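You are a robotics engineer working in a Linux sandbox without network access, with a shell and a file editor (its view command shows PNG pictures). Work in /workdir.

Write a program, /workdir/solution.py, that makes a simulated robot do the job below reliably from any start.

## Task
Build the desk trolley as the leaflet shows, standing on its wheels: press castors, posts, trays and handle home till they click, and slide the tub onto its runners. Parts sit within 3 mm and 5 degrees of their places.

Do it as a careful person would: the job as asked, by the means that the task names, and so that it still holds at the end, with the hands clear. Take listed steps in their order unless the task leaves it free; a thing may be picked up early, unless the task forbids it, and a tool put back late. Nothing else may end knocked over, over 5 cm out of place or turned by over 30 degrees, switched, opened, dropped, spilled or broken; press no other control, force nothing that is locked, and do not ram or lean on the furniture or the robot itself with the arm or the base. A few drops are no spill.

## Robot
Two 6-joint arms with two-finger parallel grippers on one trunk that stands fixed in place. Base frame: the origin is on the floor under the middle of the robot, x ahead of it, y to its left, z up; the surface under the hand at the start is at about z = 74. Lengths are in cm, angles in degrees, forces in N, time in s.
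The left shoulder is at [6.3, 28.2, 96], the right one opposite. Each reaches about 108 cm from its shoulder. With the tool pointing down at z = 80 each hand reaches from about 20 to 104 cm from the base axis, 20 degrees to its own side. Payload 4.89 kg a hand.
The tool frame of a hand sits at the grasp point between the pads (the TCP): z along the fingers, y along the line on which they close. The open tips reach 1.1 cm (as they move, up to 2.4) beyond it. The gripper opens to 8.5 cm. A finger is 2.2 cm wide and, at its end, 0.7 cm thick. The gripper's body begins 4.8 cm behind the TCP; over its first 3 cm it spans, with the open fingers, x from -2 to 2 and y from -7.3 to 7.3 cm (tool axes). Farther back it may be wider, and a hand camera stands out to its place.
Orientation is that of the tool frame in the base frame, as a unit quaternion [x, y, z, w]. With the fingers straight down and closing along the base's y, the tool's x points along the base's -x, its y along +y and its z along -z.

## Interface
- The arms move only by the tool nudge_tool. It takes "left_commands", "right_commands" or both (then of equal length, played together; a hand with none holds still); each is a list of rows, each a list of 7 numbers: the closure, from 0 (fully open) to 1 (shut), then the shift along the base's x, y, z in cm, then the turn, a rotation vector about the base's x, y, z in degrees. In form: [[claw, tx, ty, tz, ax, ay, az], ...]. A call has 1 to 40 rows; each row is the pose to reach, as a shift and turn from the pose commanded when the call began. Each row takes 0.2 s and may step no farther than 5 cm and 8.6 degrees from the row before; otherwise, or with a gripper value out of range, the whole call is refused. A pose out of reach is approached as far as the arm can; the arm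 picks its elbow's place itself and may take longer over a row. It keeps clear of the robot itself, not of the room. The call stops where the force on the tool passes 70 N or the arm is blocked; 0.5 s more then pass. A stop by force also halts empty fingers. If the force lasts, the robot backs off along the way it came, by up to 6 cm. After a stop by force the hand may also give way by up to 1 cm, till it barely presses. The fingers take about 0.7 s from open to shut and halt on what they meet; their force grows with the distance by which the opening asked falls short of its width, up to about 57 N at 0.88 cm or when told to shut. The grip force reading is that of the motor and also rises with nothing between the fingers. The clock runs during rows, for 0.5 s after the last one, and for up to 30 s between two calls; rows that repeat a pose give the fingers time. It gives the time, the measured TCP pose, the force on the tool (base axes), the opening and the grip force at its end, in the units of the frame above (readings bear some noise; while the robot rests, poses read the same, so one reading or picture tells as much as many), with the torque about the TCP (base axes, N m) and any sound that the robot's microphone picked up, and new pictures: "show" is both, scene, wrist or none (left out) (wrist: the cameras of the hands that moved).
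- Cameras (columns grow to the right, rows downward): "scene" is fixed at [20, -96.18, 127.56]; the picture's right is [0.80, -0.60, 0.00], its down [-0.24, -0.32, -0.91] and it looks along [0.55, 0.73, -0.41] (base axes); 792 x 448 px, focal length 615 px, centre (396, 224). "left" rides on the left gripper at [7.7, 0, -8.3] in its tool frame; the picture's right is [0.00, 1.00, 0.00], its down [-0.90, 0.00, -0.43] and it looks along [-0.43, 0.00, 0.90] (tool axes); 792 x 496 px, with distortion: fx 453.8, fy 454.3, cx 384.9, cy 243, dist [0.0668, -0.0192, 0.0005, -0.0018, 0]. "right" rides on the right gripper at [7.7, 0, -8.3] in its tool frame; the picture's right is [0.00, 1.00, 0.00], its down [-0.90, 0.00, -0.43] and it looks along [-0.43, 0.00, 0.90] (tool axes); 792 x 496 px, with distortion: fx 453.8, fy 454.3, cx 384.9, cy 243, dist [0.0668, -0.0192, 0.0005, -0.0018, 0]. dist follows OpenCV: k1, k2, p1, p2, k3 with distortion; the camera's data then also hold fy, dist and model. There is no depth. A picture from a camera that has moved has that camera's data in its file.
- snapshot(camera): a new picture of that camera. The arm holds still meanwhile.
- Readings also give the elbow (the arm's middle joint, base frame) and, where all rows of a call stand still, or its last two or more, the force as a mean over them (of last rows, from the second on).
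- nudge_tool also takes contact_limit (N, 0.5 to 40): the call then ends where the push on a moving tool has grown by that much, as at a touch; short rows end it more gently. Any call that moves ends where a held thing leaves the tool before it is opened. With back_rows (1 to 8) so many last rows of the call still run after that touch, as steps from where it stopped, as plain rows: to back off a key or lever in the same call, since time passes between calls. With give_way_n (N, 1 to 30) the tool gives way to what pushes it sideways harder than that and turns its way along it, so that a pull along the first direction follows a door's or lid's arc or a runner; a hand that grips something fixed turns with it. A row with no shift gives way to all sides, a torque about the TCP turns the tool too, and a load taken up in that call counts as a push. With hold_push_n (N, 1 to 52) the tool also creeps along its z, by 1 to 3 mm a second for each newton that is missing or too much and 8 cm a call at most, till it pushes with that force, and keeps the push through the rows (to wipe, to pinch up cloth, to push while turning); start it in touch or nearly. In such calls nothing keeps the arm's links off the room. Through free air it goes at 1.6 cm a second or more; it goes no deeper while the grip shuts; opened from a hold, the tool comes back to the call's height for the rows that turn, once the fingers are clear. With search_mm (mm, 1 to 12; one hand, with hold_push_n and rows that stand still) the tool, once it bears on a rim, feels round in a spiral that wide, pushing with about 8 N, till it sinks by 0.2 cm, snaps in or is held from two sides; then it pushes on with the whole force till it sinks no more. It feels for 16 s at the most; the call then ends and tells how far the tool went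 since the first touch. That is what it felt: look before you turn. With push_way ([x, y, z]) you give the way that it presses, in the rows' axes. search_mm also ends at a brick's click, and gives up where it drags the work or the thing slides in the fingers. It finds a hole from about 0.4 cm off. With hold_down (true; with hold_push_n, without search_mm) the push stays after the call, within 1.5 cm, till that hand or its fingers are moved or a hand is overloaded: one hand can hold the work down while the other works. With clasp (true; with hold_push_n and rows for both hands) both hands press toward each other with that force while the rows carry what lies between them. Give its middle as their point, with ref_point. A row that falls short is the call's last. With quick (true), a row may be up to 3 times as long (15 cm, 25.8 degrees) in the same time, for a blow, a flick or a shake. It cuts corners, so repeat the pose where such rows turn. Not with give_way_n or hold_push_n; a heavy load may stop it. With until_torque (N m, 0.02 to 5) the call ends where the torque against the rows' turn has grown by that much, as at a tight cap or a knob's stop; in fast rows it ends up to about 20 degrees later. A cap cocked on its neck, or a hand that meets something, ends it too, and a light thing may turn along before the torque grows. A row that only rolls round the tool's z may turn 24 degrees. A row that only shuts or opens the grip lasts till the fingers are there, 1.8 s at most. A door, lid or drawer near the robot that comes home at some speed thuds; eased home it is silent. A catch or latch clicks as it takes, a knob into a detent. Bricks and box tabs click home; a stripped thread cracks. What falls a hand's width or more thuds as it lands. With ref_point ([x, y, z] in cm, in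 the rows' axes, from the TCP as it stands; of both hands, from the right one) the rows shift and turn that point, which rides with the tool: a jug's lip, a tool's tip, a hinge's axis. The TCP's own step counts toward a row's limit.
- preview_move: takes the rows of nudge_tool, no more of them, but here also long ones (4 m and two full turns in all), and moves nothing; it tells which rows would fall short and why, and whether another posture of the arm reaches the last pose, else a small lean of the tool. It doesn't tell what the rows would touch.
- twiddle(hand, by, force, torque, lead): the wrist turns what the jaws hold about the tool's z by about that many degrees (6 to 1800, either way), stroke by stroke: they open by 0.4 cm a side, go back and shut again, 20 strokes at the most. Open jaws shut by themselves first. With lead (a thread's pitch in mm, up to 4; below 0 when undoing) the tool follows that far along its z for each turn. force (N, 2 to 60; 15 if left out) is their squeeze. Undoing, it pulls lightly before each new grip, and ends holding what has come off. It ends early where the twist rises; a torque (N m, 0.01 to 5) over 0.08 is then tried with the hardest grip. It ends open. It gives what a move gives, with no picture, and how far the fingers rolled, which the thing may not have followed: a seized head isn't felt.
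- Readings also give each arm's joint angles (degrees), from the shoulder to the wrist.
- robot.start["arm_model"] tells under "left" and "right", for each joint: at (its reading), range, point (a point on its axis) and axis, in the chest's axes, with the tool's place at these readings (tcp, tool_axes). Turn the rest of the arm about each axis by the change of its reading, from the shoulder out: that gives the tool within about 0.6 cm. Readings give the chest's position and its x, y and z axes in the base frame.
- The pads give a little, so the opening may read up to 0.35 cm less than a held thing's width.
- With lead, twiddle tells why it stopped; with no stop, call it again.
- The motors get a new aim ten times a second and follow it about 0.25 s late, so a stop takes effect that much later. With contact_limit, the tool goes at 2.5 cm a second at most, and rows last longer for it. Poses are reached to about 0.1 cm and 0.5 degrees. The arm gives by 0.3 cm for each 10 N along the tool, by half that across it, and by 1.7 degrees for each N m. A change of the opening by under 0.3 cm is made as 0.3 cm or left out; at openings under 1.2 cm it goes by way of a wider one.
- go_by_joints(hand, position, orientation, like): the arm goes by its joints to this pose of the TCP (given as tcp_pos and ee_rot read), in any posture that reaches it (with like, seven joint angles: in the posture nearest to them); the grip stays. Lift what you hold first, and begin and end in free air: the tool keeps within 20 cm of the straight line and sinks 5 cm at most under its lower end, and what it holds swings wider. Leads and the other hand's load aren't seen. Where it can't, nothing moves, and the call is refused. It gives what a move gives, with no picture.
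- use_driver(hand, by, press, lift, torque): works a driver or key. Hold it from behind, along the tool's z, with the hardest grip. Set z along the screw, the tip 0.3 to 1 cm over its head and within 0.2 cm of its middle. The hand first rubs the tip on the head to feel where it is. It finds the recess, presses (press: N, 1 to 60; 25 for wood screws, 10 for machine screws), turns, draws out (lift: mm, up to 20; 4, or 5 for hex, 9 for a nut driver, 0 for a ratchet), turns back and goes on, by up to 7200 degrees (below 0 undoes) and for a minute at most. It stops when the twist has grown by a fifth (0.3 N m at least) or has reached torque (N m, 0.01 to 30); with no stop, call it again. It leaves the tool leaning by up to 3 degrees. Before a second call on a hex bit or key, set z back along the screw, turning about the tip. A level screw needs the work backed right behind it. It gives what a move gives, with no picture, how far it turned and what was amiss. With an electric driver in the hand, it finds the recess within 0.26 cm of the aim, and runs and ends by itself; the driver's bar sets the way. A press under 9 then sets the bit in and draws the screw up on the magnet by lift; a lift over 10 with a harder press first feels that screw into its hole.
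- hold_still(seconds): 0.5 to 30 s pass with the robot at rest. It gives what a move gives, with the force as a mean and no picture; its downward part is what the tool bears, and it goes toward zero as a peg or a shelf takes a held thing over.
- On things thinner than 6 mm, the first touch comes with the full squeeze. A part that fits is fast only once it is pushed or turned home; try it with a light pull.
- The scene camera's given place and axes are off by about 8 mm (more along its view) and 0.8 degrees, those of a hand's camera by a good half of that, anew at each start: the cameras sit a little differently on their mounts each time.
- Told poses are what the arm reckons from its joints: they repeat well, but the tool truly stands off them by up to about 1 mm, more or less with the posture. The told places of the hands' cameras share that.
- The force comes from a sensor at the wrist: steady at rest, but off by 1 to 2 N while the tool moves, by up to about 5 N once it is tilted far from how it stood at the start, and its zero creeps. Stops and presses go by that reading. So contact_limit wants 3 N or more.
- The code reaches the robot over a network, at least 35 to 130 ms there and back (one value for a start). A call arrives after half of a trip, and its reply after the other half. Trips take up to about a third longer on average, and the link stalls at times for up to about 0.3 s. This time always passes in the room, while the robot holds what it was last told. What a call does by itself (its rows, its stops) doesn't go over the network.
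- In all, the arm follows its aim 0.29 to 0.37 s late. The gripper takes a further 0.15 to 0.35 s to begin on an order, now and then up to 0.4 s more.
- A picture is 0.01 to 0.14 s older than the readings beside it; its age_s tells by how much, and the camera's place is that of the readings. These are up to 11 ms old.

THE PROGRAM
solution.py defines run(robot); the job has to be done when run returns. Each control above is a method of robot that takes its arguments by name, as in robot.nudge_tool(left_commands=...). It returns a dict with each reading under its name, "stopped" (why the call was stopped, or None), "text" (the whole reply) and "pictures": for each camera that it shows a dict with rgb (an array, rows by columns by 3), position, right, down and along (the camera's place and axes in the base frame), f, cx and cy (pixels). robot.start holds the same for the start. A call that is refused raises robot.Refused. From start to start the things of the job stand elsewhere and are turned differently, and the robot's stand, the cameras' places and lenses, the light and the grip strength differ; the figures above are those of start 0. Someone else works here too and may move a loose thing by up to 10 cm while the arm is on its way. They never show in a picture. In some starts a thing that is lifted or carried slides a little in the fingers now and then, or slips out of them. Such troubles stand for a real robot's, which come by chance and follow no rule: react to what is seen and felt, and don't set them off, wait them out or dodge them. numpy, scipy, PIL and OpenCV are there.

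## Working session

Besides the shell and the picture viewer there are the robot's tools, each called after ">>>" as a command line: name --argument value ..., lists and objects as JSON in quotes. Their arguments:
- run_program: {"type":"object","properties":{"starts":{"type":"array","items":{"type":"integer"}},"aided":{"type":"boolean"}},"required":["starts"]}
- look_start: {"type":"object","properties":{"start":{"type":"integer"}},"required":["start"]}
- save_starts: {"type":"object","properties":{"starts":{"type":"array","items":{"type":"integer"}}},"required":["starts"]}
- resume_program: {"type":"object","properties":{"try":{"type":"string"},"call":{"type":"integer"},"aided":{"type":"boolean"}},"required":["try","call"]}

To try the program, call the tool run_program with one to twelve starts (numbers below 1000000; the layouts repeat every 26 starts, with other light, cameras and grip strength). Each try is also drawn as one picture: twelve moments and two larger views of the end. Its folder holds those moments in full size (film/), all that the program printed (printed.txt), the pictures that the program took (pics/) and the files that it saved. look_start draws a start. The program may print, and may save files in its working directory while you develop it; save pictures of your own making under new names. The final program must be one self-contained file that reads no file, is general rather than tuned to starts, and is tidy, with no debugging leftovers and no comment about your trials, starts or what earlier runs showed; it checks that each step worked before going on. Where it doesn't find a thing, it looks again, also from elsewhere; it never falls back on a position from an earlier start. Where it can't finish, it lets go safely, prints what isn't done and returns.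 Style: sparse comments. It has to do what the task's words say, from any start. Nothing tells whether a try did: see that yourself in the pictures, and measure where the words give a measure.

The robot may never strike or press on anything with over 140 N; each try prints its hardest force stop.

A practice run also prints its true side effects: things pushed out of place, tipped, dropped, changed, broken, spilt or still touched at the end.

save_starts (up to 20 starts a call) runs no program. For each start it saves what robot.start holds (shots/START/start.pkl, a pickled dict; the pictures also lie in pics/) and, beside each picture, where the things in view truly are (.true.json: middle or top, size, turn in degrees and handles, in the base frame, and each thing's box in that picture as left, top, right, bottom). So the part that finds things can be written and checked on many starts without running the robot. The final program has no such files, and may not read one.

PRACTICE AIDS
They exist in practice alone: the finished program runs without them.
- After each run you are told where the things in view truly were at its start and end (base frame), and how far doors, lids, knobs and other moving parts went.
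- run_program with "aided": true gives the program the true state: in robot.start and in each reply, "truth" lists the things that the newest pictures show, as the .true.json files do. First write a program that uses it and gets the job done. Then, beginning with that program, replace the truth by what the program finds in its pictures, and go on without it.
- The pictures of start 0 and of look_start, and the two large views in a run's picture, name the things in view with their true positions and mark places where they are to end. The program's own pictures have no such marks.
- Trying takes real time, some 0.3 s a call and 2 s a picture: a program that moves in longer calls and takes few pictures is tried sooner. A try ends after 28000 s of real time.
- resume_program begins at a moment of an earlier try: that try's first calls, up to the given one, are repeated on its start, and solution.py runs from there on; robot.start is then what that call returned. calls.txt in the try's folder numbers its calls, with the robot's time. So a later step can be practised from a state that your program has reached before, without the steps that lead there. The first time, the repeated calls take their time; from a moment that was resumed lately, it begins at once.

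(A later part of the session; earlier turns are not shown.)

```bash
cd /workdir && sed -n 1,340p src/j_job.py
```

```text
# ---------------------------------------------------------------- the job

HARDEST = 52
DEPTH = 1.1
TOP = pose(None, 2 * TIER * Z)
HANDLE_SEAT = shifted(TOP, (CORNERS[0, 0], 0, RIM))
TUB_HOME = shifted(TOP, -(TUB_HANGS + TUB_RIM) * Z)
BAR_GRASPS = bar_grasps((0, 15, -15, 30, -30, 45, -45), (0, 20, -20, 35, -35), (0, 1.5, -1.5), (1.0, 1.7))
END_GRASPS = wall_grasps((WALL / 2 - WALL_X, 0, 2 * TIER + 1.4), X)


def holding_grasps(side):
    """For the hand that steadies the trolley: by a long wall of its top, by its end or by its handle."""
    walls = [grasp for x in (0, 2.5, -2.5, 5, -5)
             for grasp in wall_grasps((x, side[1] * (WALL_Y - WALL / 2), 2 * TIER + 1.4), Y, abs(x) / 25)]
    bar = [Grasp(HANDLE_SEAT @ grasp.T, grasp.width, grasp.opening, grasp.cost + 0.6) for grasp in BAR_GRASPS]
    return walls + END_GRASPS + bar


def grasps_away_from(seat):
    """By the walls of the tray that has this seat at a corner."""
    return [Grasp(shifted(grasp.T, (seat[2, 3] - RIM) * Z), WALL, grasp.opening, grasp.cost)
            for grasp in GRASPS["shelf"] if math.dist(grasp.T[:2, 3], seat[:2, 3]) > 12]


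def both_ways(seat):
    return [(0.0, seat @ flat(0, 0, 0, yaw)) for yaw in (0, 180)]


class Builder(Handler):
    """Puts the trolley together. A seat is a part's pose in the trolley's axes, once it is home."""

    def __init__(self, robot):
        super().__init__(robot)
        self.without_posts = self.trolley.shape
        self.tub, self.tub_off = None, 0.0
        self.unloaded = np.zeros(3)

    def goals(self, seats):
        return [(cost, self.trolley.T @ seat) for cost, seat in seats]

    def fetch(self, name, seats, grasps=None, avoid=()):
        """Takes up a loose part so that it can go into one of the seats; gives the arm and that seat."""
        if not self.parts(name):
            raise Trouble(f"no {name} is in view")
        plan_for = lambda thing, *skip: self.choose(thing, grasps or GRASPS[name], self.goals(seats), None, avoid, skip)
        effort = lambda thing: (plan_for(thing) or Plan(100 - bool(self.any_grasp(thing)))).cost
        strays = [thing for thing in self.parts(name) if name == "post" and not racked(thing) and not self.whim]
        thing = min(strays or self.parts(name),
                    key=lambda thing: effort(thing) + math.dist(thing.middle, self.trolley.middle) / 40)
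        for _ in range(6):
            self.inspect(thing)
            plan = plan_for(thing)
            if plan:
                self.pick(plan.arm, thing, plan.grasp)
                if plan.grasp.swings:
                    plan.arm.hold, plan.arm.swing = inv(plan.hold), -19.0
                return plan.arm, seats[plan.goal][1]
            plan = self.any_grasp(thing)
            if not plan:
                self.make_room(thing)
                continue
            self.pick(plan.arm, thing, plan.grasp)
            if name == "handle":
                if not self.choose(thing, grasps, self.goals(seats), [self.other(plan.arm)], held=True):
                    plan = self.hand_over(plan.arm, GRASPS[name])
                plan = self.hand_over(plan.arm, grasps, self.goals(seats))
                return plan.arm, seats[plan.goal][1]
            self.put_aside(plan.arm, serves=lambda T: getattr(plan_for(new_part(name, T), thing), "cost", np.inf) < 4)
        raise Trouble(f"the {name} can't be gripped as it has to be")

    def any_grasp(self, thing, skip=(), extra=()):
        """A grasp with which the thing can also be put down again."""
        apron = Thing("apron", Shape().box((-8, -99, -1), (0, 99, 0), 0), pose(None, (self.table.edge, 0, TABLE)))
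        return self.choose(thing, GRASPS[thing.name], extra=[apron, *extra], skip=skip)

    def make_room(self, thing):
        """Moves the thing, or a neighbour that keeps the fingers from it."""
        if thing.name == "post" and abs(thing.T[2, 2]) < 0.18 and self.coax(thing):
            return
        gap = lambda other, T: room_for(other, [T], [thing], 9)[0]
        near = [other for other in self.parts() + [self.trolley] * (not self.upright) if other is not thing]
        near = sorted(near, key=lambda other: gap(other, other.T))[:3]
        zone = Thing("zone", Shape().box(thing.bounds[0] - 1.5, thing.bounds[1] + 1.5), thing.T)
        for skip in [[other] for other in near] + [near[:2], near]:
            freed = lambda *moved: getattr(self.any_grasp(thing, skip, moved), "cost", np.inf) < 3
            for other in skip if freed() else ():
                if other is self.trolley:
                    return self.drag(self.way_off(thing))
                if self.any_grasp(other):
                    return self.clear_away(other, zone, lambda T: freed(new_part(other.name, T)))
        now = gap(self.trolley, self.trolley.T)
        farther = lambda T: gap(self.trolley, T) > now + 2.5
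        if not (self.upright and thing.middle[2] < TABLE + 4 and self.move_trolley(farther)):
            raise Trouble(f"the {thing.name} can't be gripped where it lies")

    def coax(self, post):
        """Slides or rolls a lying post toward where it can be gripped; tells whether it found a way."""
        along = unit(post.T[:3, 2] * (1, 1, 0))
        rolls, slides = ([(far, k * way) for far in fars for k in (1, -1)]
                         for fars, way in (((1.5, 3), np.cross(Z, along)), ((2, 4, 6, 9), along)))
        for far, way in rolls + slides:
            path = straight(post.T, shifted(post.T, far * way), 0.5)
            moved = new_part("post", path[-1])
            free = room_for(post, [shifted(T, 0.3 * Z) for T in path[1:]], self.things[1:]).min() > -0.25
            if free and moved.middle[0] > self.table.edge + 3 and self.any_grasp(moved, [post]):
                rolling = abs(way @ along) < 0.5
                stroke = straight(post.T, shifted(post.T, 1.8 * way), 0.3) if rolling else path
                if self.rub(post, rubs(post, way), stroke):
                    post.T = shifted(post.T, -0.9 * way * rolling)
                    return True
        return False

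    def clear_away(self, part, zone, serves=None):
        self.inspect(part)
        plan = self.any_grasp(part)
        if not plan:
            raise Trouble(f"the {part.name} is in the way")
        self.pick(plan.arm, part, plan.grasp)
        self.put_aside(plan.arm, [zone], serves)

    def tool_for(self, arm, seat):
        return self.trolley.T @ seat @ inv(arm.hold)

    def bring(self, arm, seat, offset, spots=(0.3 * Z,)):
        """Holds the load off its seat by offset, with the load and the trolley measured there."""
        self.travel(arm, shifted(self.tool_for(arm, seat), offset + 1.2 * unit(offset)))
        for _ in range(3):
            before = self.tool_for(arm, seat)
            self.measure(arm, (self.trolley.T @ seat)[:3, 3] + spots, 1 if arm.load.name in ("castor", "post") else 2)
            far, bent = apart(before, self.tool_for(arm, seat))
            if far > 2.5 or bent > 12:
                self.travel(arm, shifted(self.tool_for(arm, seat), offset + 1.2 * unit(offset)))
            elif not self.settle(arm, shifted(self.tool_for(arm, seat), offset), 5):
                break
            elif far < 0.5 and bent < 3:
                return
        raise Trouble(f"the {arm.load.name} didn't come to its place")

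    def insert(self, arm, seat):
        """Lowers the load into its seat as far as it goes freely; gives the tool's pose for when it is home."""
        for _ in range(4):
            self.bring(arm, seat, (DEPTH + 1.0) * Z)
            self.make_way(arm, [shifted(self.tool_for(arm, seat), -2 * Z)])
            self.unloaded, self.snapped = arm.force, False
            if (self.thread if arm.grasp.swings else self.probe)(arm, seat):
                return self.tool_for(arm, seat)
            self.shift(arm, 1.5 * Z)
            wedged = (arm.force - self.unloaded)[2] < -1.4
            if wedged:
                self.slide(arm, shifted(self.tool_for(arm, seat), 0.15 * Z), 0.3, 12)
                return self.tool_for(arm, seat)
        raise Trouble(f"the {arm.load.name} doesn't go into its place")

    def thread(self, arm, seat):
        """Sets the tip of a hanging castor in its hole, then brings the stem upright."""
        goal, home = self.tool_for(arm, seat), self.trolley.T @ seat
        tip = apply(home @ about_axle(arm.swing), -STEM * Z) - apply(home, -STEM * Z)
        self.settle(arm, shifted(goal, (DEPTH + 0.4) * Z - tip))
        for by in ((DEPTH - 0.2) * Z - tip, (DEPTH - 0.4) * Z, 0.15 * Z):
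            if not self.slide(arm, shifted(goal, by), 0.3, 5):
                break
        return arm.T[2, 3] - goal[2, 3] < 0.5

    def probe(self, arm, seat):
        """Dips the load into its seat; where it meets the rim, again a little aside. Wide parts get less push."""
        goal, first = self.tool_for(arm, seat), self.random.uniform(0, 360)
        low, step = (0.3, 0.14) if arm.load.name == "post" else (0.65, 0.09)
        for aside in [0 * X] + [turn(Z, first + 60 * k) @ (step * X) for k in range(6)]:
            over, dipped = (shifted(goal, aside + height * Z) for height in (DEPTH + 0.45, low))
            up = shifted(arm.aim, max(over[2, 3] - arm.aim[2, 3], 0) * Z)
            self.follow(arm, [up, up, over, over, *straight(over, dipped, 0.2), dipped], contact_limit=20)
            if arm.T[2, 3] - goal[2, 3] < 0.9:
                if arm.load.name == "post":
                    return True
                self.slide(arm, shifted(goal, aside + 0.15 * Z), 0.2, 8)
                if arm.T[2, 3] - goal[2, 3] < 0.36:
                    return True
        return False

    def press(self, arm, floor, way=-Z):
        """Pushes on step by step till a click is heard, but not below floor; tells whether it was."""
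        for _ in range(14):
            if self.snapped or (arm.force - self.unloaded)[2] > HARDEST or arm.T[2, 3] < floor:
                break
            self.shift(arm, 0.35 * way)
        self.relax(arm)
        return self.snapped

    def bear_on(self, arm, force):
        for _ in range(8):
            push = (arm.force - self.unloaded)[2]
            if push < force:
                self.shift(arm, -0.25 * Z if push > 2 else -0.4 * Z)

    def point_at(self, thing, point, holds=None):
        """Brings the shut fingertips over a point of a part; with holds, the other hand steadies the trolley."""
        work = lambda T: [T, backed(T, 6)]
        can_hold = lambda arm, T: self.hold_for(self.other(arm), holds, work(T), 0.0)
        tips = touches(point, 0.0)
        held = holds and self.choose(thing, [tip for tip in tips if tip.cost < 0.7], suits=can_hold)
        plan = held or self.choose(thing, tips)
        if not plan:
            raise Trouble(f"the {thing.name} can't be reached to press it")
        arm, place = plan.arm, inv(self.trolley.T) @ thing.T
        if held:
            self.steady(self.other(arm), holds, work(thing.T @ plan.grasp.T), 0.0)
            thing.T = self.trolley.T @ place
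        self.approach(arm, thing, plan.grasp, [0.2, 0.2, 0.05, 0.1, 0.1, 1])
        self.unloaded, self.snapped = arm.force, False
        return arm

    def hands_off(self, arm):
        self.shift(arm, 6 * Z)
        if self.other(arm).grasp:
            self.let_go(self.other(arm))

    def poke(self, thing, point, holds=None):
        """Presses a seated part home with the fingertips."""
        arm = self.point_at(thing, point, holds)
        done = self.press(arm, arm.T[2, 3] - 1.6)
        self.hands_off(arm)
        if not done:
            raise Trouble(f"the {thing.name} didn't click home")

    def attach(self, thing, seat):
        shape = Shape().add(self.trolley.shape, np.zeros(3))
        if thing.name == "castor":
            shape.add(SWIVEL, seat[:3, 3] - SWIVEL.rods[0][1])
            self.wheel_seats.append(seat)
        else:
            shape.add(thing.shape, seat[:3, 3])
        if thing.name == "top":
            self.trolley.T = self.trolley.T @ pose(seat[:3, :3])
        if thing.name != "post":
            self.without_posts = shape
        self.trolley.reshape(shape)
        self.things.remove(thing)
        self.wanted[thing.name] -= 1

    def seated(self, name, seats):
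        """The part that lies loose in one of the seats, and that seat."""
        marks = {"handle": CORNERS[:2] * Y, "post": [0 * Z, 4 * Z]}.get(name, CORNERS)
        play = 1.15 if name in ("handle", "post") else 0.8
        for thing, (_, seat) in itertools.product(self.parts(name), seats):
            if np.linalg.norm(apply(thing.T, marks) - apply(self.trolley.T @ seat, marks), axis=1).max() < play:
                return thing, seat

    def lay_in(self, name, seats, grasps=None):
        """Lays a part into one of the seats, and looks whether it lies there."""
        arm, seat = self.fetch(name, seats, grasps)
        thing = arm.load
        self.insert(arm, seat)
        self.relax(arm)
        self.let_go(arm)
        P = apply(thing.T, thing.core[::1 + len(thing.core) // 12])
        views = [self.watch(self.other(arm), P, thing)]
        views.append(self.watch(arm, P, thing, [views[0].eye]))
        self.trolley.T = self.levelled(self.trolley.T)
        fits = register(views, [thing.fit([0.3, 0.3, 0.3, 4, 4, 2]), self.trolley.fit(STANDING)])
        thing.T, self.trolley.T = (fit.T for fit in fits)
        if min(fit.score for fit in fits) < TRUSTED or not self.seated(name, seats):
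            raise Trouble(f"the {name} doesn't lie in its seat")
        return thing, seat

    def mount_castor(self, corner):
        outward = heading(np.sign(corner))
        seats = [(abs(by) / 60, flat(*corner[:2], -STUB, outward + by) @ UPSIDE_DOWN) for by in range(-165, 181, 15)]
        arm, seat = self.fetch("castor", seats)
        for _ in range(3):
            goal = self.insert(arm, seat)
            if self.press(arm, goal[2, 3] - 0.35):
                castor = arm.load
                self.let_go(arm)
                return self.attach(castor, seat)
            self.shift(arm, 3 * Z)
        raise Trouble("the castor didn't click home")

    def mount_post(self, corner, tier):
        """A trolley that has rolled may have a wheel turned inward, and tips under the push unless it is held."""
        seats = [(0.0, flat(*corner[:2], tier * TIER + RIM, spin)) for spin in range(0, 360, 15)]
        post, seat = self.seated("post", seats) or (None, None)
        done = False
        if not post:
            arm, seat = self.fetch("post", seats, POST_GRASPS)
            post, goal = arm.load, self.insert(arm, seat)
            done = self.press(arm, np.inf if self.rolled else goal[2, 3] - 0.5)
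            self.let_go(arm)
            post.T = self.trolley.T @ seat
        if not done:
            self.poke(post, POST * Z, grasps_away_from(seat))
        self.attach(post, seat)

    def leaning_posts(self):
        """The seats of the open posts whose tops stand off their places, each with how far."""
        seats = [self.deck @ pose(None, corner + RIM * Z) for corner in CORNERS]
        P = np.vstack([apply(self.trolley.T @ seat, [0 * Z, POST * Z]) for seat in seats])
        arm, views = self.nearer(self.trolley), []
        for _ in range(3):
            views.append(self.watch(arm, P, self.trolley, [view.eye for view in views], (52, 64, 75), (29, 34)))
        self.find_trolley(views)
        below = Fit(self.without_posts, self.trolley.T, STANDING)
        posts = [Fit(SHAPES["post"], self.trolley.T @ seat, [0.03, 0.03, 0.05, 2, 2, 0.01]) for seat in seats]
        adjust(views, [below, *posts], ((8, False),) + CLOSE + FINE, loosened(views[1:]))
        leans = [apply(inv(below.T @ seat) @ post.T, POST * Z) * (1, 1, 0) for seat, post in zip(seats, posts)]
        return [(seat, lean) for seat, lean, post in zip(seats, leans, posts)
                if post.score > TRUSTED and np.linalg.norm(lean) > 0.14]

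    def right_posts(self):
        """Posts have play in their sockets: draws the leaning ones upright, so that a tray fits over all four."""
        for _ in range(3):
            askew = self.leaning_posts()
            if not askew:
                break
            for seat, lean in askew:
                arm = self.point_at(self.trolley, apply(seat, POST * Z + lean), grasps_away_from(seat))
                self.bear_on(arm, 5)
                self.shift(arm, -self.trolley.T[:3, :3] @ lean)
                self.bear_on(arm, 20)
                self.relax(arm)
                self.hands_off(arm)

    def mount_tray(self, name, tier):
        seats = both_ways(pose(None, tier * TIER * Z))
        if name == "top":
            seats = [(2.0 * ((self.trolley.T @ seat)[1, 0] > 0), seat) for _, seat in seats]
        if not self.seated(name, seats):
            for tray in self.parts(name):
                if room_for(tray, [tray.T], [self.trolley])[0] < 0 and self.any_grasp(tray):
                    self.clear_away(tray, self.trolley)
            self.right_posts()
        tray, seat = self.seated(name, seats) or self.lay_in(name, seats)
        self.poke(tray, FLOOR * Z)
        self.attach(tray, seat)

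    def hold_for(self, arm, grasps, work, width):
        """A grasp on the trolley that keeps clear of the poses in which the other hand is going to work."""
        worker = self.other(arm)
        avoid = [thing for T in work for thing in worker.things(T, width)]
        clear = lambda arm, T: self.clearance(worker, work, arm.things(T, 0.7), width, anyway=True).min() > 0.5
```

```bash
cd /workdir && sed -n 340,680p src/j_job.py
```

```text
        clear = lambda arm, T: self.clearance(worker, work, arm.things(T, 0.7), width, anyway=True).min() > 0.5
        return self.choose(self.trolley, grasps, arms=[arm], extra=avoid, suits=clear)

    def steady(self, arm, grasps, work, width):
        """Takes hold of the trolley for the other hand's work, and follows how that shifts it."""
        plan = self.hold_for(arm, grasps, work, width)
        if not plan:
            raise Trouble("the trolley can't be held")
        seen = lambda: adjust([self.look(arm)], [self.trolley.fit(LYING)], FINE,
                              others=bodies(self.things, self.trolley)).T
        measured = self.trolley.T
        self.approach(arm, self.trolley, plan.grasp, STANDING)
        self.trolley.T = before = seen()
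        self.close(arm, self.trolley, plan.grasp)
        self.trolley.T = seen() @ inv(before) @ (measured if apart(measured, before)[0] < 0.6 else before)

    def mount_handle(self):
        seats = [(0.0, HANDLE_SEAT)]
        handle, seat = self.seated("handle", seats) or self.lay_in("handle", seats, BAR_GRASPS)
        outward = self.trolley.T[:3, 0]
        arm = self.left if outward[1] > 0 else self.right
        for inward in (0.4, 0.25, 0.55):
            plan = self.choose(handle, bar_grasps((0, 15), (10, 0, -10, 25), (0,), (1.0,)), arms=[arm])
            if not plan:
                break
            if not self.other(arm).grasp:
                self.steady(self.other(arm), END_GRASPS, [handle.T @ plan.grasp.T], 3.4)
            self.seize(arm, handle, plan.grasp, [0.3, 0.3, 0.1, 2, 2, 1])
            self.unloaded, self.snapped = arm.force, False
            start = arm.aim
            done = self.press(arm, arm.T[2, 3] - 1.0, -Z - inward * outward)
            self.slide(arm, start)
            self.let_go(arm)
            if done:
                self.let_go(self.other(arm))
                return self.attach(handle, seat)
        raise Trouble("the handle didn't click home")

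    def enter(self, arm, seat, out):
        """Slides the tub's flange into the runners, one corner ahead for more play; tells whether they bear it."""
        goal, axes = self.tool_for(arm, seat), self.trolley.T[:3, :3]
        square = shifted(goal, 7.2 * axes @ out)
        skew = swung(square, turn(Z, -5 * out[1]), apply(self.trolley.T, 6.6 * X + 6.2 * out))
        stops = [shifted(T, axes @ (x * X - depth * out)) for T, x, depth in
                 ((skew, -0.25, -1.1), (skew, -0.25, 0.55), (skew, 0.2, 0.55), (square, 0.2, 0.6), (square, 0, 1.2))]
        self.settle(arm, stops[0], 5)
        if not (all(self.slide(arm, T, 0.25, 4) for T in stops[1:]) and self.slide(arm, goal, 0.8, 8)):
            return False
        self.pause()
        self.unloaded = arm.force
        for _ in range(5):
            self.shift(arm, -0.2 * Z)
            self.pause()
            if (arm.force - self.unloaded)[2] > 1.2:
                return self.slide(arm, shifted(goal, -0.3 * Z))
        self.slide(arm, goal)
        return False

    def hang_tub(self):
        """Slides the tub onto its runners as far as the fingers can hold it."""
        out = Y * -np.sign(self.trolley.T[0, 1])
        away = lambda by: by * self.trolley.T[:3, :3] @ out
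        plan = self.choose(self.trolley, holding_grasps(-out), arms=[self.left])
        avoid = [Thing(thing.name, thing.shape, shifted(thing.T, away(by) - 3 * Y)) for by in (0, -10)
                 for thing in (self.left.things(self.trolley.T @ plan.grasp.T, 3.0) if plan else ())]
        arm, seat = self.fetch("tub", both_ways(shifted(TUB_HOME, 5.2 * out + 0.25 * Z)), avoid=avoid)
        tub, holder = arm.load, self.other(arm)
        grip = arm.T[:3, 3] + 1.2 * arm.T[:3, 2]
        arm.hold = inv(arm.T) @ swung(tub.T, turn(np.cross(Z, tub.middle - grip), TUB_SAG), grip)
        mouth = [x * self.trolley.T[:3, 0] + away(2) + z * Z for x in (-9, 9) for z in (-5, 5)]
        for _ in range(4):
            self.bring(arm, seat, away(9.0), mouth)
            before = self.seen_hold(arm)
            self.steady(holder, holding_grasps(-out), [self.tool_for(arm, seat), arm.T], 3.0)
            arm.hold = self.seen_hold(arm) @ inv(before) @ arm.hold
            if self.enter(arm, seat, out):
                break
            self.shift(arm, away(9.5 - (arm.T - self.tool_for(arm, seat))[:3, 3] @ away(1)), 1.0)
            self.let_go(holder)
        else:
            raise Trouble("the tub doesn't go onto its runners")
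        arm.grasp = Grasp(arm.grasp.T, WALL, 1.8)
        self.let_go(arm)
        self.tub, self.tub_off = tub, 5.2 * out[1]
        tub.name, self.wanted["tub"] = "hanging tub", 0

    def locate_tub(self, arm):
        """Finds how far the tub hangs from the middle of its runners."""
        tub, views = self.tub, []
        tub.T = self.trolley.T @ shifted(TUB_HOME, self.tub_off * Y)
        front = -5.9 * np.sign(tub.T[0, 1])
        P, ahead = apply(tub.T, [(x, front, z) for x in (-5.9, 5.9) for z in (0.5, 3.3)]), apply(tub.T, 6 * front * Y)
        for _ in range(2):
            views.append(self.watch(arm, P, tub, [ahead] + [view.eye for view in views], (64, 75, 84), (24, 30, 36)))
        self.trolley.T = refit(views, self.trolley.fit(STANDING), [tub.body]).T
        tub.T = self.trolley.T @ shifted(TUB_HOME, self.tub_off * Y)
        sliding = Fit(tub_shape(0.1), tub.T, [0.03, 0.5, 0.03, 0.1, 0.1, 0.2], axes=tub.T[:3, :3])
        fits = register(views, [sliding, self.trolley.fit(STANDING)], pinned=0)
        if min(fit.score for fit in fits) < TRUSTED:
            raise Trouble("the tub doesn't hang on its runners")
        tub.T, self.trolley.T = (fit.T for fit in fits)
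        self.tub_off = (inv(self.trolley.T) @ tub.T)[1, 3]

    def push_tub(self):
        """Pushes the tub to the middle of its runners with the fingertips, while the other hand holds the trolley."""
        free = [arm for arm in self.arms if not arm.grasp]
        arm = min(free, key=lambda arm: math.dist(arm.T[:3, 3], self.tub.middle))
        for _ in range(5):
            self.locate_tub(arm)
            if abs(self.tub_off) < 0.26:
                self.tub = None
                return
            way = -np.sign(self.tub_off) * Y
            along = self.trolley.T[:3, :3] @ way
            for tool in nudges(way):
                end = self.trolley.T @ shifted(TUB_HOME, -0.05 * way) @ tool
                start = shifted(end, -(abs(self.tub_off) + 2.5) * along)
                if self.clearance(arm, straight(start, end, 1.0), self.around(arm, [self.tub]), 4.5).min() > 0.2:
                    break
            else:
                raise Trouble("the tub can't be reached to push it")
            if not self.other(arm).grasp:
                self.steady(self.other(arm), holding_grasps(way), [start, end], 4.5)
            self.spread(arm, 4.5)
            self.travel(arm, start)
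            self.settle(arm, start)
            self.slide(arm, end, 0.4, 8)
            self.pause()
            self.tub_off = -way[1] * min((end - arm.T)[:3, 3] @ along + 0.05, abs(self.tub_off))
            self.tub.T = self.trolley.T @ shifted(TUB_HOME, self.tub_off * Y)
            self.shift(arm, -4 * along, 2.0)
        raise Trouble("the tub is not in the middle of its runners")

    def sites(self, depths):
        """Places for the trolley to stand on, so far from the table's edge; the first depth is the best."""
        y = self.trolley.T[1, 3]
        sites = [(abs(dx - depths[0]) / 5 + abs(dy) / 20 + abs(yaw) / 25,
                  flat(self.table.edge + dx, y + dy, TABLE + WHEELS_HIGH, end + yaw))
                 for dx in depths for dy in (0, -3, 3, -6, 6, -10, 10)
                 for yaw in (0, 10, -10, 20, -20) for end in (90, -90)]
        room = room_for(self.trolley, [T for _, T in sites], self.things[1:], 4)
        return [(cost + (4 - gap) / 3, T) for (cost, T), gap in zip(sites, room) if gap > 0.8]

    def way_off(self, thing):
        """A short free way for the base that takes it off the thing."""
        start, others, ways = self.trolley.T, self.things[1:], []
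        least = min(room_for(self.trolley, [start], others)[0], 0.5) - 0.05
        for far, way in itertools.product((2, 3.5, 5, 7), range(0, 360, 15)):
            path = straight(start, shifted(start, turn(Z, way) @ (far * X)), 1.0)
            if path[-1][0, 3] > self.table.edge + 10 and room_for(self.trolley, path, others, 1).min() > least:
                gaps = [room_for(self.trolley, path[-1:], things, 4)[0] for things in ([thing], self.parts())]
                ways.append((gaps[0] + gaps[1] / 2 - far / 10, path))
        if not ways:
            raise Trouble("the base is hemmed in")
        return max(ways, key=lambda way: way[0])[1]

    def way_to_edge(self, things):
        """The freest way for the base to where a long side overhangs the table's edge."""
        start, ways = self.trolley.T, []
        square = turn(Z, -wrap(heading(start[:3, 0]) - 90, 180)) @ start[:3, :3]
        for dy, first in itertools.product((0, 1, -1, 2, -2, 4, -4, 6, -6, 9, -9), (0, 0.5, 1)):
            end = pose(square, (self.table.edge + WALL_Y - 3.5, start[1, 3] + dy, start[2, 3]))
            via = pose(square, start[:3, 3] + first * dy * Y)
            path = [T for a, b in ((start, via), (via, end)) for T in straight(a, b, 1.0)]
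            ways.append((min(room_for(self.trolley, path[1:], things).min(), 1.5) - abs(dy) / 40, path))
        return max(ways, key=lambda way: way[0])

    def rub(self, thing, grasps, path):
        """Draws a thing along the path under the fingertips; gives the arm, if one can reach it."""
        plan = self.choose(thing, grasps, [(0.0, path[-1])])
        if not plan:
            return None
        arm = plan.arm
        self.approach(arm, thing, plan.grasp, STANDING)
        self.unloaded = arm.force
        self.bear_on(arm, 7)
        hold = inv(thing.T) @ arm.aim
        self.follow(arm, [shifted(T, (thing.T - T)[2, 3] * Z) @ hold for T in path + path[-1:]])
        thing.T = arm.aim @ inv(hold)
        self.shift(arm, 2 * Z)
        self.slide(arm, backed(arm.aim, 5))
        return arm

    def drag(self, path):
        """Moves the upturned base."""
        arm = self.rub(self.trolley, touches(np.zeros(3), 6.0, Z), path)
        if not arm:
            raise Trouble("the base can't be reached to move it")
        self.locate_trolley(arm)

    def drag_to_edge(self):
        """Clears the base's way, and what the trolley is going to stand in front of, and drags it."""
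        path = self.way_to_edge(self.holders + self.parts("shelf", "top", "tub"))[1]
        y = path[-1][1, 3]
        lane = Thing("lane", Shape().box((0, -13, 0), (60, 13, 9)), pose(None, (self.table.edge, y, TABLE)))
        for part in self.parts():
            if room_for(self.trolley, path, [part]).min() < 0.8 or lane.distance(part.middle[None])[0] < 0:
                self.clear_away(part, lane)
        self.drag(self.way_to_edge(self.things[1:])[1])

    def find_in_hand(self, arm):
        """Where the base hangs, level, in the hand."""
        base, views, high = self.trolley, [], self.trolley.T[2, 3] - TABLE
        for _ in range(3):
            with contextlib.suppress(Trouble):
                views.append(self.watch(self.other(arm), apply(base.T, CORNERS), base, [view.eye for view in views],
                                        (15, 28, 40), (36, 42, 48)))
                spots = find_rectangles(views, (20.9, 13.9), high + 2.2, (CREAM,), 3, self.parts("shelf", "top", "tub"))
                spots = [shifted(T, high * Z) for T in spots if math.dist(T[:2, 3], arm.T[:2, 3]) < 14]
                fit = best_fit(views, base, [base.T, *spots], [0.6, 0.6, 0.3, 2, 2, 4], bodies(self.things, base))
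                if fit.score > TRUSTED + 0.1:
                    return min((fit.T @ flat(0, 0, 0, yaw) for yaw in (0, 180)), key=lambda T: apart(T, base.T)[1])
        return base.T

    def flip(self, arm, site):
        """Turns the held base over; gives the site for it, which is another one if it has slid along the pads."""
        inland = shifted(arm.aim, (9, 0, 5))
        if self.route(arm, inland, self.around(arm))[0]:
            self.travel(arm, inland)
        self.travel(arm, shifted(site @ inv(arm.hold), 10 * Z))
        T = self.find_in_hand(arm)
        far, bent = apart(T, self.trolley.T)
        if far < 0.8 and bent < 4:
            return site
        self.trolley.T, arm.hold = T, inv(arm.T) @ T
        sites = self.sites((13, 12, 11, 10))
        plan = sites and self.choose(self.trolley, [grasp_of(arm)], sites, [arm], held=True)
        return sites[plan.goal][1] if plan else site

    def carry_base(self, grasps, sites):
        plan = sites and self.choose(self.trolley, grasps, sites)
        if plan:
            arm, site = plan.arm, sites[plan.goal][1]
            self.pick(arm, self.trolley, plan.grasp)
            self.set_down(arm, site if self.upright else self.flip(arm, site))
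            self.locate_trolley(arm)
        return plan

    def move_trolley(self, serves=None):
        """Lifts the trolley by its highest tray to a good site, or to the best one that serves."""
        sites = [(cost, T) for cost, T in self.sites((19, 17, 21, 15.5, 23) if serves else (19, 17, 21))
                 if apart(T, self.trolley.T)[1] < 100 and (not serves or serves(T))]
        grasps = [Grasp(self.deck @ grasp.T, WALL, grasp.opening, grasp.cost) for grasp in GRASPS["shelf"]]
        return self.carry_base(grasps, sites)

    def mind_trolley(self):
        """Brings the trolley back if it stands too near the table's edge, too far from it, or askew."""
        depth, askew = self.trolley.T[0, 3] - self.table.edge, wrap(heading(self.trolley.T[:3, 0]) - 90, 180)
        if self.upright and not (15 < depth < 24 and abs(askew) < 30):
            self.move_trolley()

    def turn_over(self):
        """Stands the base on its wheels, well back from the table's edge."""
        for _ in range(4):
            if not self.upright and not self.carry_base(GRASPS["base"], self.sites((13, 12, 11))):
                self.drag_to_edge()
        if not self.upright:
            raise Trouble("the base can't be turned over")
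        self.mind_trolley()

    def recover(self):
        """Frees the hands, and looks at everything afresh."""
        for arm in self.arms:
            if arm.grasp and not arm.load:
                self.let_go(arm)
        for arm in self.arms:
            if arm.load:
                views, corners = [], apply(self.trolley.T, CORNERS)
                with contextlib.suppress(Trouble):
                    for _ in range(3):
                        views.append(self.watch(self.other(arm), corners, self.trolley, [view.eye for view in views],
                                                (20, 35, 50), (42, 48)))
                    self.find_trolley(views)
                self.put_aside(arm)
        if self.calibrated:
            self.take_stock(self.sweep())
            if not any(room_for(part, [part.T], [self.trolley])[0] < 0 for part in self.parts("hanging tub", *KIT)):
                self.mind_trolley()

    def persist(self, step, *args):
        for tries in range(7):
            self.whim = max(tries - 1, 0)
            try:
                if tries:
                    self.recover()
                return step(*args)
            except Trouble as trouble:
                print(trouble)
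        raise Trouble("giving up")

    def far_first(self):
        return sorted(CORNERS, key=lambda corner: -math.dist(apply(self.trolley.T, corner), self.left.shoulder))

    def build(self):
        self.persist(self.calibrate)
        for corner in self.far_first():
            self.persist(self.mount_castor, corner)
        self.persist(self.turn_over)
        for tier, tray in enumerate(("shelf", "top")):
            for corner in self.far_first():
                self.persist(self.mount_post, corner, tier)
            self.persist(self.mount_tray, tray, tier + 1)
        self.persist(self.mount_handle)
        self.persist(self.hang_tub)
        self.persist(self.push_tub)

    def withdraw(self):
        """Lets go of everything, and takes the hands away."""
        for arm in sorted(self.arms, key=lambda arm: arm.load is None):
            try:
                if arm.load:
                    self.put_aside(arm)
            except Trouble:
                self.slide(arm, shifted(arm.aim, (TABLE - arm.load.corners()[:, 2].min()) * Z), 0.5, 5)
            if arm.grasp:
                self.let_go(arm)
        for arm in self.arms:
            with contextlib.suppress(Trouble):
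                self.park(arm)

    def undone(self):
        parts = [f"{count} x {name}" for name, count in self.wanted.items() if count]
        return parts + ["pushing the tub in"] * bool(self.tub)


def run(robot):
    builder = Builder(robot)
    try:
        builder.build()
    except Trouble:
        print("Not done:", ", ".join(builder.undone()))
    else:
        print("The trolley is built.")
    with contextlib.suppress(Trouble):
        builder.withdraw()
```

```bash
cd /workdir && cat src/f_robot.py
```

```text
# ---------------------------------------------------------------- moving

OPEN = 8.5
TRUNK = 22.8, 30
KNUCKLES = np.array([(0, 5.7, -8.5, 1.2), (0, -5.7, -8.5, 1.2), (0, 0, -12.8, 4.0), (0, 0, -9, 4.0),
                     (8, 0, -9.8, -2.2)])
FOREARM_END = 7.9
LINK_RADII = np.array([8.9, 5.7, 6.7, 5.7, 5.4])
LINK, ALONG = portions(np.array([5, 1, 7, 3, 3]))
ALONG = ALONG + 0.5 / np.bincount(LINK)[LINK, None]
LINK_BALLS = np.eye(6)[LINK] * (1 - ALONG) + np.eye(6)[LINK + 1] * ALONG


def backed(T, by):
    return shifted(T, -by * T[:3, 2])


def off_trunk(corners):
    return np.maximum(corners[:, -1, 0] - TRUNK[0], np.abs(corners[:, -1, 1]) - TRUNK[1])


def carried(points, poses):
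    return points[:, :3] @ poses[:, :3, :3].transpose(0, 2, 1) + poses[:, None, :3, 3]


def off_itself(poses, corners):
    """How far the wrist keeps from the trunk, and the hand from its own forearm."""
    fold = np.linalg.norm(carried(KNUCKLES, poses) - corners[:, None, 3], axis=2) - KNUCKLES[:, 3] - FOREARM_END
    return np.minimum(fold.min(1), off_trunk(corners))


def nearest(P, r, things, care):
    """For each set of balls, its least distance from the things, up to care."""
    lo, hi = (P - r[:, None]).min(1), (P + r[:, None]).max(1)
    least = np.full(len(P), float(care))
    for thing in things:
        corners = thing.corners()
        near = ((lo < corners.max(0) + care) & (hi > corners.min(0) - care)).all(1)
        if near.any():
            least[near] = np.minimum(least[near], (thing.distance(P[near], r + care) - r).min(1))
    return least


def room_for(thing, poses, things, care=3.0):
    others = [other for other in things if other is not thing]
    return nearest(carried(thing.balls, np.asarray(poses)), thing.balls[:, 3], others, care)


class Arm:
    def __init__(self, name):
        self.name, self.side = name, 1 if name == "left" else -1
        self.camera = Camera()
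        self.claw, self.aim, self.short = 0.0, None, False
        self.grasp = self.load = self.hold = self.lay = None
        self.held_width = self.swing = 0.0

    def read(self, reply):
        get = lambda key: reply[self.name + "_" + key]
        self.T = pose(Rotation.from_quat(get("ee_rot")).as_matrix(), get("tcp_pos") + self.camera.offset)
        self.force, self.width = np.array(get("ft_force")), float(get("grip_width"))
        if self.load:
            self.load.T = self.T @ self.hold

    @property
    def gap(self):
        return round(max(self.width, 0.0), 1)

    @property
    def shoulder(self):
        return SHOULDER * (1, -self.side, 1)

    @property
    def rest(self):
        return pose(leaning(-10 * self.side, 10), (46, 46 * self.side, 104))

    def bearing(self, point):
        return heading(point - self.shoulder)

    def reaches(self, poses):
        return leeway(joints(self.side, poses)) >= 0

    def strain(self, poses):
        """A cost that grows toward the arm's limits, and is infinite at them."""
        q = joints(self.side, poses)
        spare = np.minimum(leeway(q), 6 * off_itself(np.asarray(poses), skeleton(self.side, q)[1]))
        return np.where(spare > 2, np.maximum(1 - spare / 15, 0) ** 2, np.inf)

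    def things(self, T=None, width=None):
        """The hand and the links as things in the other arm's way."""
        T = self.T if T is None else T
        points = skeleton(self.side, joints(self.side, [T]))[1][0]
        links = Shape()
        for a, b, r in zip(points, points[1:], LINK_RADII):
            links.rod(a - 0.85 * r * unit(b - a), b + 0.85 * r * unit(b - a), r)
        return [Thing("hand", hand_shape(self.gap if width is None else width), T), Thing("links", links, np.eye(4))]


class Mover:
    """The two arms among the things on the table."""

    def __init__(self, robot):
        self.robot = robot
        self.left, self.right = self.arms = [Arm(name) for name in HANDS]
        self.things = []
        self.snapped = False
        self.random = np.random.default_rng(1)
        self.read(robot.start)
        for arm in self.arms:
            arm.aim = arm.T

    def other(self, arm):
        return self.right if arm is self.left else self.left

    def read(self, reply):
        for arm in self.arms:
            arm.read(reply)
        self.snapped |= any(line.startswith("heard") and ("snap" in line or "click" in line)
                            for line in reply["text"].split("\n"))
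        for arm in self.arms:
            if arm.load and arm.width < 0.6 * arm.held_width:
                name, arm.load = arm.load.name, None
                raise Trouble(f"the {name} slipped out of the fingers")

    def pause(self):
        self.read(self.robot.hold_still(seconds=0.5))

    def look(self, arm):
        picture = self.robot.snapshot(camera=arm.name)["pictures"][arm.name]
        screens = [(hand_shape(arm.gap, False), arm.T)] + [thing.body for thing in self.other(arm).things()]
        return View(picture, arm.camera, screens)

    def follow(self, arm, poses, **options):
        """Runs through the poses; gives the reason if it was stopped."""
        poses = list(poses)
        while poses:
            rows = []
            for T in poses[:40]:
                row = np.hstack([arm.claw, T[:3, 3] - arm.aim[:3, 3], turn_vector(T[:3, :3] @ arm.aim[:3, :3].T)])
                if rows and (np.linalg.norm(row[4:] - rows[-1][4:]) > 8.4 or np.linalg.norm(row[4:]) > 150):
                    break
                rows.append(row)
            try:
                reply = self.robot.nudge_tool(**{arm.name + "_commands": np.array(rows).tolist()}, **options)
            except self.robot.Refused as refusal:
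                raise Trouble(f"a move was refused: {refusal}")
            aim, poses = poses[len(rows) - 1], poses[len(rows):]
            arm.read(reply)
            arm.short = "out of reach" in reply["text"] and max(apart(arm.T, aim)) > 0.8
            stopped = reply["stopped"] or arm.short and "out of reach"
            arm.aim = arm.T if stopped else aim
            self.read(reply)
            if stopped:
                return stopped

    def slide(self, arm, T, step=3.0, touch=None):
        """Straight to T. With touch, only till the push has grown by so much; tells whether it got there."""
        options = {"contact_limit": touch} if touch else {}
        for _ in range(3):
            stopped = self.follow(arm, [*course(arm.side, arm.aim, T, step), T], **options)
            if not stopped or "left the tool" not in stopped:
                break
        return not stopped

    def shift(self, arm, by, step=3.0, touch=None):
        return self.slide(arm, shifted(arm.aim, by), step, touch)

    def settle(self, arm, goal, touch=None):
        """In free air: to goal as the joints read it. Tells whether the hand is there."""
        for _ in range(3):
            far, bent = apart(arm.T, goal)
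            arm.aim = arm.T
            if far < 0.04 and bent < 0.2:
                return True
            if not self.slide(arm, goal, 1.5, touch if far > 0.3 else None):
                return False
        far, bent = apart(arm.T, goal)
        return far < 0.2 and bent < 1.0

    def relax(self, arm):
        """Takes the push off without moving."""
        self.slide(arm, arm.T)

    def spread(self, arm, width):
        claw = float(np.clip(1 - width / OPEN, 0, 1))
        if claw != arm.claw:
            arm.claw = claw
            for _ in range(4):
                before = arm.width
                if "force" in (self.follow(arm, [arm.aim] * 3) or ""):
                    raise Trouble("the fingers met something")
                if abs(arm.width - before) < 0.05 or abs(arm.width - width) < 0.15:
                    break

    def around(self, arm, skip=()):
        """The things in an arm's way; skip may name the other arm too."""
        other = self.other(arm)
        return [thing for thing in self.things if thing not in skip] + ([] if other in skip else other.things())

    def clearance(self, arm, poses, things=None, width=None, care=3.0, anyway=False):
        """For each pose, how near the arm comes to the things; -99 if out of reach. With no width: as it is now."""
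        poses, things = np.asarray(poses), self.around(arm) if things is None else things
        q = joints(arm.side, poses)
        corners = skeleton(arm.side, q)[1]
        good = (leeway(q) >= 0) & (off_itself(poses, corners) > 0) | anyway
        result = np.full(len(poses), -99.0)
        balls = filling(hand_shape(arm.gap if width is None else width), 0.3)
        if arm.load and width is None:
            balls = np.vstack([balls, np.column_stack([apply(arm.hold, arm.load.balls[:, :3]), arm.load.balls[:, 3]])])
        if good.any():
            P = np.concatenate([carried(balls, poses[good]), LINK_BALLS @ corners[good]], 1)
            r = np.concatenate([balls[:, 3], LINK_RADII[LINK]])
            result[good] = nearest(P, r, [thing for thing in things if thing is not arm.load], care)
        return result

    def drawn_in(self, arm, T):
        """The pose moved toward the shoulder till it is in reach."""
        toward = unit((arm.shoulder - T[:3, 3]) * (1, 1, 0))
        poses = [shifted(T, toward * d) for d in range(0, 40, 2)]
        return poses[int(np.argmax(arm.reaches(poses)))]

    def routes(self, arm, A, B):
        """Plain and low ways first, unless the robot has just cut one short."""
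        raised = lambda T, z: self.drawn_in(arm, shifted(T, (z - T[2, 3]) * Z))
        if not arm.short:
            yield [B]
            for high in max(A[2, 3], B[2, 3]) + np.array([0, 4, 8, 13, 19, 26, 34]):
                up, over = raised(A, high), raised(B, high)
                for low in np.arange(A[2, 3], min(high - 2, A[2, 3] + 13), 4) if arm.load else ():
                    yield [raised(A, low), over, B]
                yield [up, over, B]
                if arm.load and apart(A, B)[1] > 45:
                    yield [up, pose(B[:3, :3], up[:3, 3]), over, B]
        middle = course(arm.side, A, B, 4.0)
        back = [shifted(backed(T, 5), 5 * Z) for T in (A, B)]
        aside = lambda T, far: shifted(T, far * self.random.uniform((-1, -0.4, -0.2), (0.4, 1, 1)) * (1, arm.side, 1))
        for k in range(60):
            via = aside(middle[self.random.integers(len(middle))], 28)
            yield [back[0], via, back[1], B] if k % 2 else [via, B]
        for k in range(120):
            yield [aside(A, 25), *[aside(arm.rest, 12)] * (k % 2), aside(B, 20), B]

    def route(self, arm, goal, things):
        """Stops on a way to goal that keeps well off the things, and the poses along it."""
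        start = arm.aim
        trunk_room = lambda poses: off_trunk(skeleton(arm.side, joints(arm.side, poses))[1]) / 2
        ends = self.clearance(arm, [start, goal], things, anyway=np.array([True, False]))
        trunk_ends = trunk_room([start, goal])
        cramped = self.clearance(arm, [start], [])[0] < 0
        best = -np.inf, None, None
        for stops in self.routes(arm, start, goal) if ends[1] >= 0 else ():
            stops = [b for a, b in zip([start] + stops, stops) if max(apart(a, b)) > 0.01 or b is goal]
            path = np.concatenate([course(arm.side, a, b, 2.0) for a, b in zip([start] + stops, stops)])
            q = joints(arm.side, [start, *path])
            if np.abs(np.diff(q, axis=0)).max() > 25 or leeway(q).min() < min(leeway(q)[0], 0) - 0.5:
                continue
            if arm.load and path[:, 0, 3].min() < min(start[0, 3], goal[0, 3], self.table.edge + 8) - 1:
                continue
            near = np.array([np.linalg.norm(path[:, :3, 3] - T[:3, 3], axis=1) for T in (start, goal)])
            wanted = lambda ends: (np.clip(ends, -1, 2)[:, None] - 0.25 + 0.12 * near).min(0).clip(None, 2.0)
            room = self.clearance(arm, path, things, anyway=np.arange(len(path)) < 3 * cramped)
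            spare = np.minimum(room - wanted(ends), trunk_room(path) - wanted(trunk_ends)).min()
            if spare > best[0] and room.min() > np.clip(ends[0] - 0.1, -3, 0.3):
                best = spare, stops, path
            if best[0] >= 0:
                break
        return best[1:]

    def make_way(self, arm, poses):
        """Parks the other arm if it is idle and near any of the poses."""
        other = self.other(arm)
        if not other.grasp and self.clearance(arm, poses, other.things(), care=4, anyway=True).min() < 3:
            self.park(other)

    def travel(self, arm, goal, first=True):
        """To goal through free air; with first, an idle other arm has to make way."""
        other = self.other(arm)
        if first and not other.grasp:
            path = self.route(arm, goal, self.around(arm, [other]))[1]
            if path is not None:
                self.make_way(arm, path)
        for _ in range(6):
            stops = self.route(arm, goal, self.around(arm))[0]
            if stops and all(self.slide(arm, T, 3.0 if arm.load else 4.5) for T in stops):
                break
            if stops and not arm.short:
                raise Trouble("the arm met something on its way")
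            if first and not other.grasp:
                self.park(other)
        else:
            raise Trouble("there is no free way for the arm")
        if apart(arm.T, goal)[0] > 0.2 or apart(arm.T, goal)[1] > 0.7:
            self.pause()
        arm.aim = arm.T

    def park(self, arm):
        for up in (0, 8, 16):
            T = shifted(arm.rest, up * Z)
            if self.clearance(arm, [T])[0] > 2:
                return self.travel(arm, T, False) if apart(arm.T, T)[0] > 1 else None
```

```bash
cd /workdir && ls runs | tail -14 && cat tmp/pv.py | head -60 && grep -nE '!!|== step|thud' runs/080_start399/log.txt | head -40 && cat runs/080_start399/printed.txt | head -20
```

```text
078_start394
079_start394
080_start398
080_start399
080_start400
080_start401
080_start402
080_start403
080_start404
080_start405
080_start406
080_start407
080_start408
080_start409
#!/usr/bin/env python3
"""pv.py RUN n n n [-k zoom] [-c cols] [-raw] [-z size]: logged pictures with their fits -> tmp/a.png"""
import sys; sys.path.insert(0,'/workdir/tmp')
from dv import *
load_src('abcdefghij',globals())
def P4(T): return '(%.2f %.2f %.2f y%.1f t%.1f)'%(*T[:3,3],heading(T[:3,0]),angle(T[:3,2],Z))
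def mkshape(d):
    s=Shape(); s.__dict__.update(d); s.tubes=[t if len(t)==6 else (*t,np.zeros(3)) for t in s.tubes]; return s
_c={}
def pics(run):
    if run not in _c: _c[run]=pickle.load(open((glob.glob(f'/workdir/runs/{run}/pics.pkl')+glob.glob(f'/workdir/runs/{run}*/pics.pkl'))[0],'rb'))
    return _c[run]
def view(run,n,cam=None):
    d=pics(run)[n]; p=dict(d['pic']); p['rgb']=cv2.imdecode(np.fromfile(f'/workdir/runs/{run}/pics.bin',np.uint8,p['rgb'][1],offset=p['rgb'][0]) if isinstance(p['rgb'],tuple) else p['rgb'],1); h=d['cam']; o='left' if h=='right' else 'right'
    if cam is None: cam=Camera(); cam.error=d['err']; cam.offset=d.get('off',np.zeros(3)); cam.cast=d.get('cast')
    v=View(p,cam,[(hand_shape(round(max(d['w'][h],0),1),False),d['T'][h]),(hand_shape(round(max(d['w'][o],0),1)),d['T'][o])]); v.d=d; v.n=n
    return v
def states(run): return pickle.load(open((glob.glob(f'/workdir/runs/{run}/states.pkl')+glob.glob(f'/workdir/runs/{run}*/states.pkl'))[0],'rb'))
def builder(run,call):
    class R: pass
    d=pickle.load(open(f'/workdir/tmp/states/{run}.pkl','rb')) if call is None else states(run)[call]
    s=Builder.__new__(Builder); s.left,s.right=s.arms=[Arm(h) for h in HANDS]; s.random=np.random.default_rng(1); s.snapped=False
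    s.wanted=dict(d['wanted']); s.things=[]
    for t in d['things']:
        th=Thing(t['name'],mkshape(t['shape'])); th.__dict__.update({k:v for k,v in t.items() if k!='shape'}); s.things.append(th)
    s.table,s.leaflet,s.trolley=s.things[:3]; s.holders=s.parts('holder'); s.wheel_seats=[]; s.scatter=3.0; s.calibrated=True; s.tub_off=0; s.unloaded=np.zeros(3); s.__dict__.update(d.get('more',{})); s.tub=(s.parts('hanging tub') or [None])[0]
    for a,o in zip(s.arms,d.get('offs',[])): a.camera.offset=o
    for a,(e,c,claw,T,w) in zip(s.arms,d['arms']): a.camera.error,a.camera.cast,a.claw,a.T,a.aim,a.width=e,c,claw,T,T,w
    return s
if __name__=='__main__':
    a=sys.argv[1:]; opt=lambda k,d: float(a.pop(a.index(k)+1)) if k in a else d
    k,c,z,sc=opt('-k',1),opt('-c',2),opt('-z',0),opt('-s',1); ims=[]; ns=[int(x) for x in a[1:] if x.isdigit()]
    for n in ns:
        v=view(a[0],n); fits=[] if '-raw' in a else [(mkshape(s),T) for s,T,_ in v.d['fits'][-2:]]
        mid=lambda f: apply(f[1],np.mean(f[0].bounds(),0))
        if "-lab" in a: v.rgb=(PAL[v.label][...,::-1]/1.15).astype(np.uint8)
        ims.append(overlay(v,fits,k,0.15,mid((mkshape(v.d['fits'][-2:][0][0]),v.d['fits'][-2:][0][1])) if z else None,z,flip=True))
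    mont(ims,int(c),'/workdir/tmp/a.png',sc,labels=ns)
2:[55 p26 34s] == step 1 wall 220
9:[73 p30 38s] !! insert the castor slipped out of the fingers pics [29] scores [0.76]
11:[110 p45 52s] !! inspect the castor is not where it was pics [30, 31, 36] scores [0.38]
12:[118 p48 52s] !! inspect the castor is not where it was pics [30, 31, 36] scores [0.38]
13:[124 p51 53s] !! inspect the castor is not where it was pics [30, 31, 36] scores [0.38]
23:[157 p57 59s] == step 2 wall 383
32:[197 p63 64s] == step 3 wall 444
49:[258 p73 72s] == step 4 wall 522
51:[258 p73 72s] !! fetch no castor is in view pics [71, 72] scores [0.8, 0.74]
53:[294 p88 81s] !! inspect the castor is not where it was pics [82, 81] scores [0.16]
54:[307 p91 82s] !! inspect the castor is not where it was pics [89] scores [0.33]
55:[315 p94 83s] !! inspect the castor is not where it was pics [89] scores [0.33]
58:[315 p94 83s] !! fetch no castor is in view pics [89] scores [0.33]
60:[348 p109 92s] !! inspect the castor is not where it was pics [95, 99, 94, 105, 100] scores [0.37]
61:[356 p112 93s] !! inspect the castor is not where it was pics [95, 99, 94, 105, 100] scores [0.37]
62:[362 p115 93s] !! inspect the castor is not where it was pics [95, 99, 94, 105, 100] scores [0.37]
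65:[362 p115 93s] !! fetch no castor is in view pics [95, 99, 94, 105, 100] scores [0.37]
67:[395 p130 101s] !! inspect the castor is not where it was pics [129] scores [0.36]
68:[402 p133 102s] !! inspect the castor is not where it was pics [132] scores [0.19]
69:[415 p136 103s] !! inspect the castor is not where it was pics [134] scores [0.33]
72:[415 p136 103s] !! fetch no castor is in view pics [134] scores [0.33]
74:[448 p151 111s] !! inspect the castor is not where it was pics [150] scores [0.35]
75:[461 p154 112s] !! inspect the castor is not where it was pics [152, 151] scores [0.17]
76:[468 p157 113s] !! inspect the castor is not where it was pics [152, 151] scores [0.17]
79:[468 p157 113s] !! fetch no castor is in view pics [152, 151] scores [0.17]
81:[501 p172 120s] !! inspect the castor is not where it was pics [171] scores [0.27]
82:[508 p175 121s] !! inspect the castor is not where it was pics [171] scores [0.27]
83:[521 p178 122s] !! inspect the castor is not where it was pics [176] scores [0.11]
86:[521 p178 122s] !! fetch no castor is in view pics [176] scores [0.11]
88:[554 p193 130s] !! inspect the castor is not where it was pics [192] scores [0.31]
89:[565 p196 130s] !! inspect the castor is not where it was pics [192] scores [0.31]
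90:[573 p199 131s] !! inspect the castor is not where it was pics [192] scores [0.31]
93:[573 p199 131s] !! fetch no castor is in view pics [192] scores [0.31]
94:[573 p199 131s] !! persist giving up pics [192] scores [0.31]
the castor slipped out of the fingers
no castor is in view
no castor is in view
no castor is in view
no castor is in view
no castor is in view
no castor is in view
no castor is in view
Not done: 1 x castor, 8 x post, 1 x shelf, 1 x top, 1 x handle, 1 x tub
```

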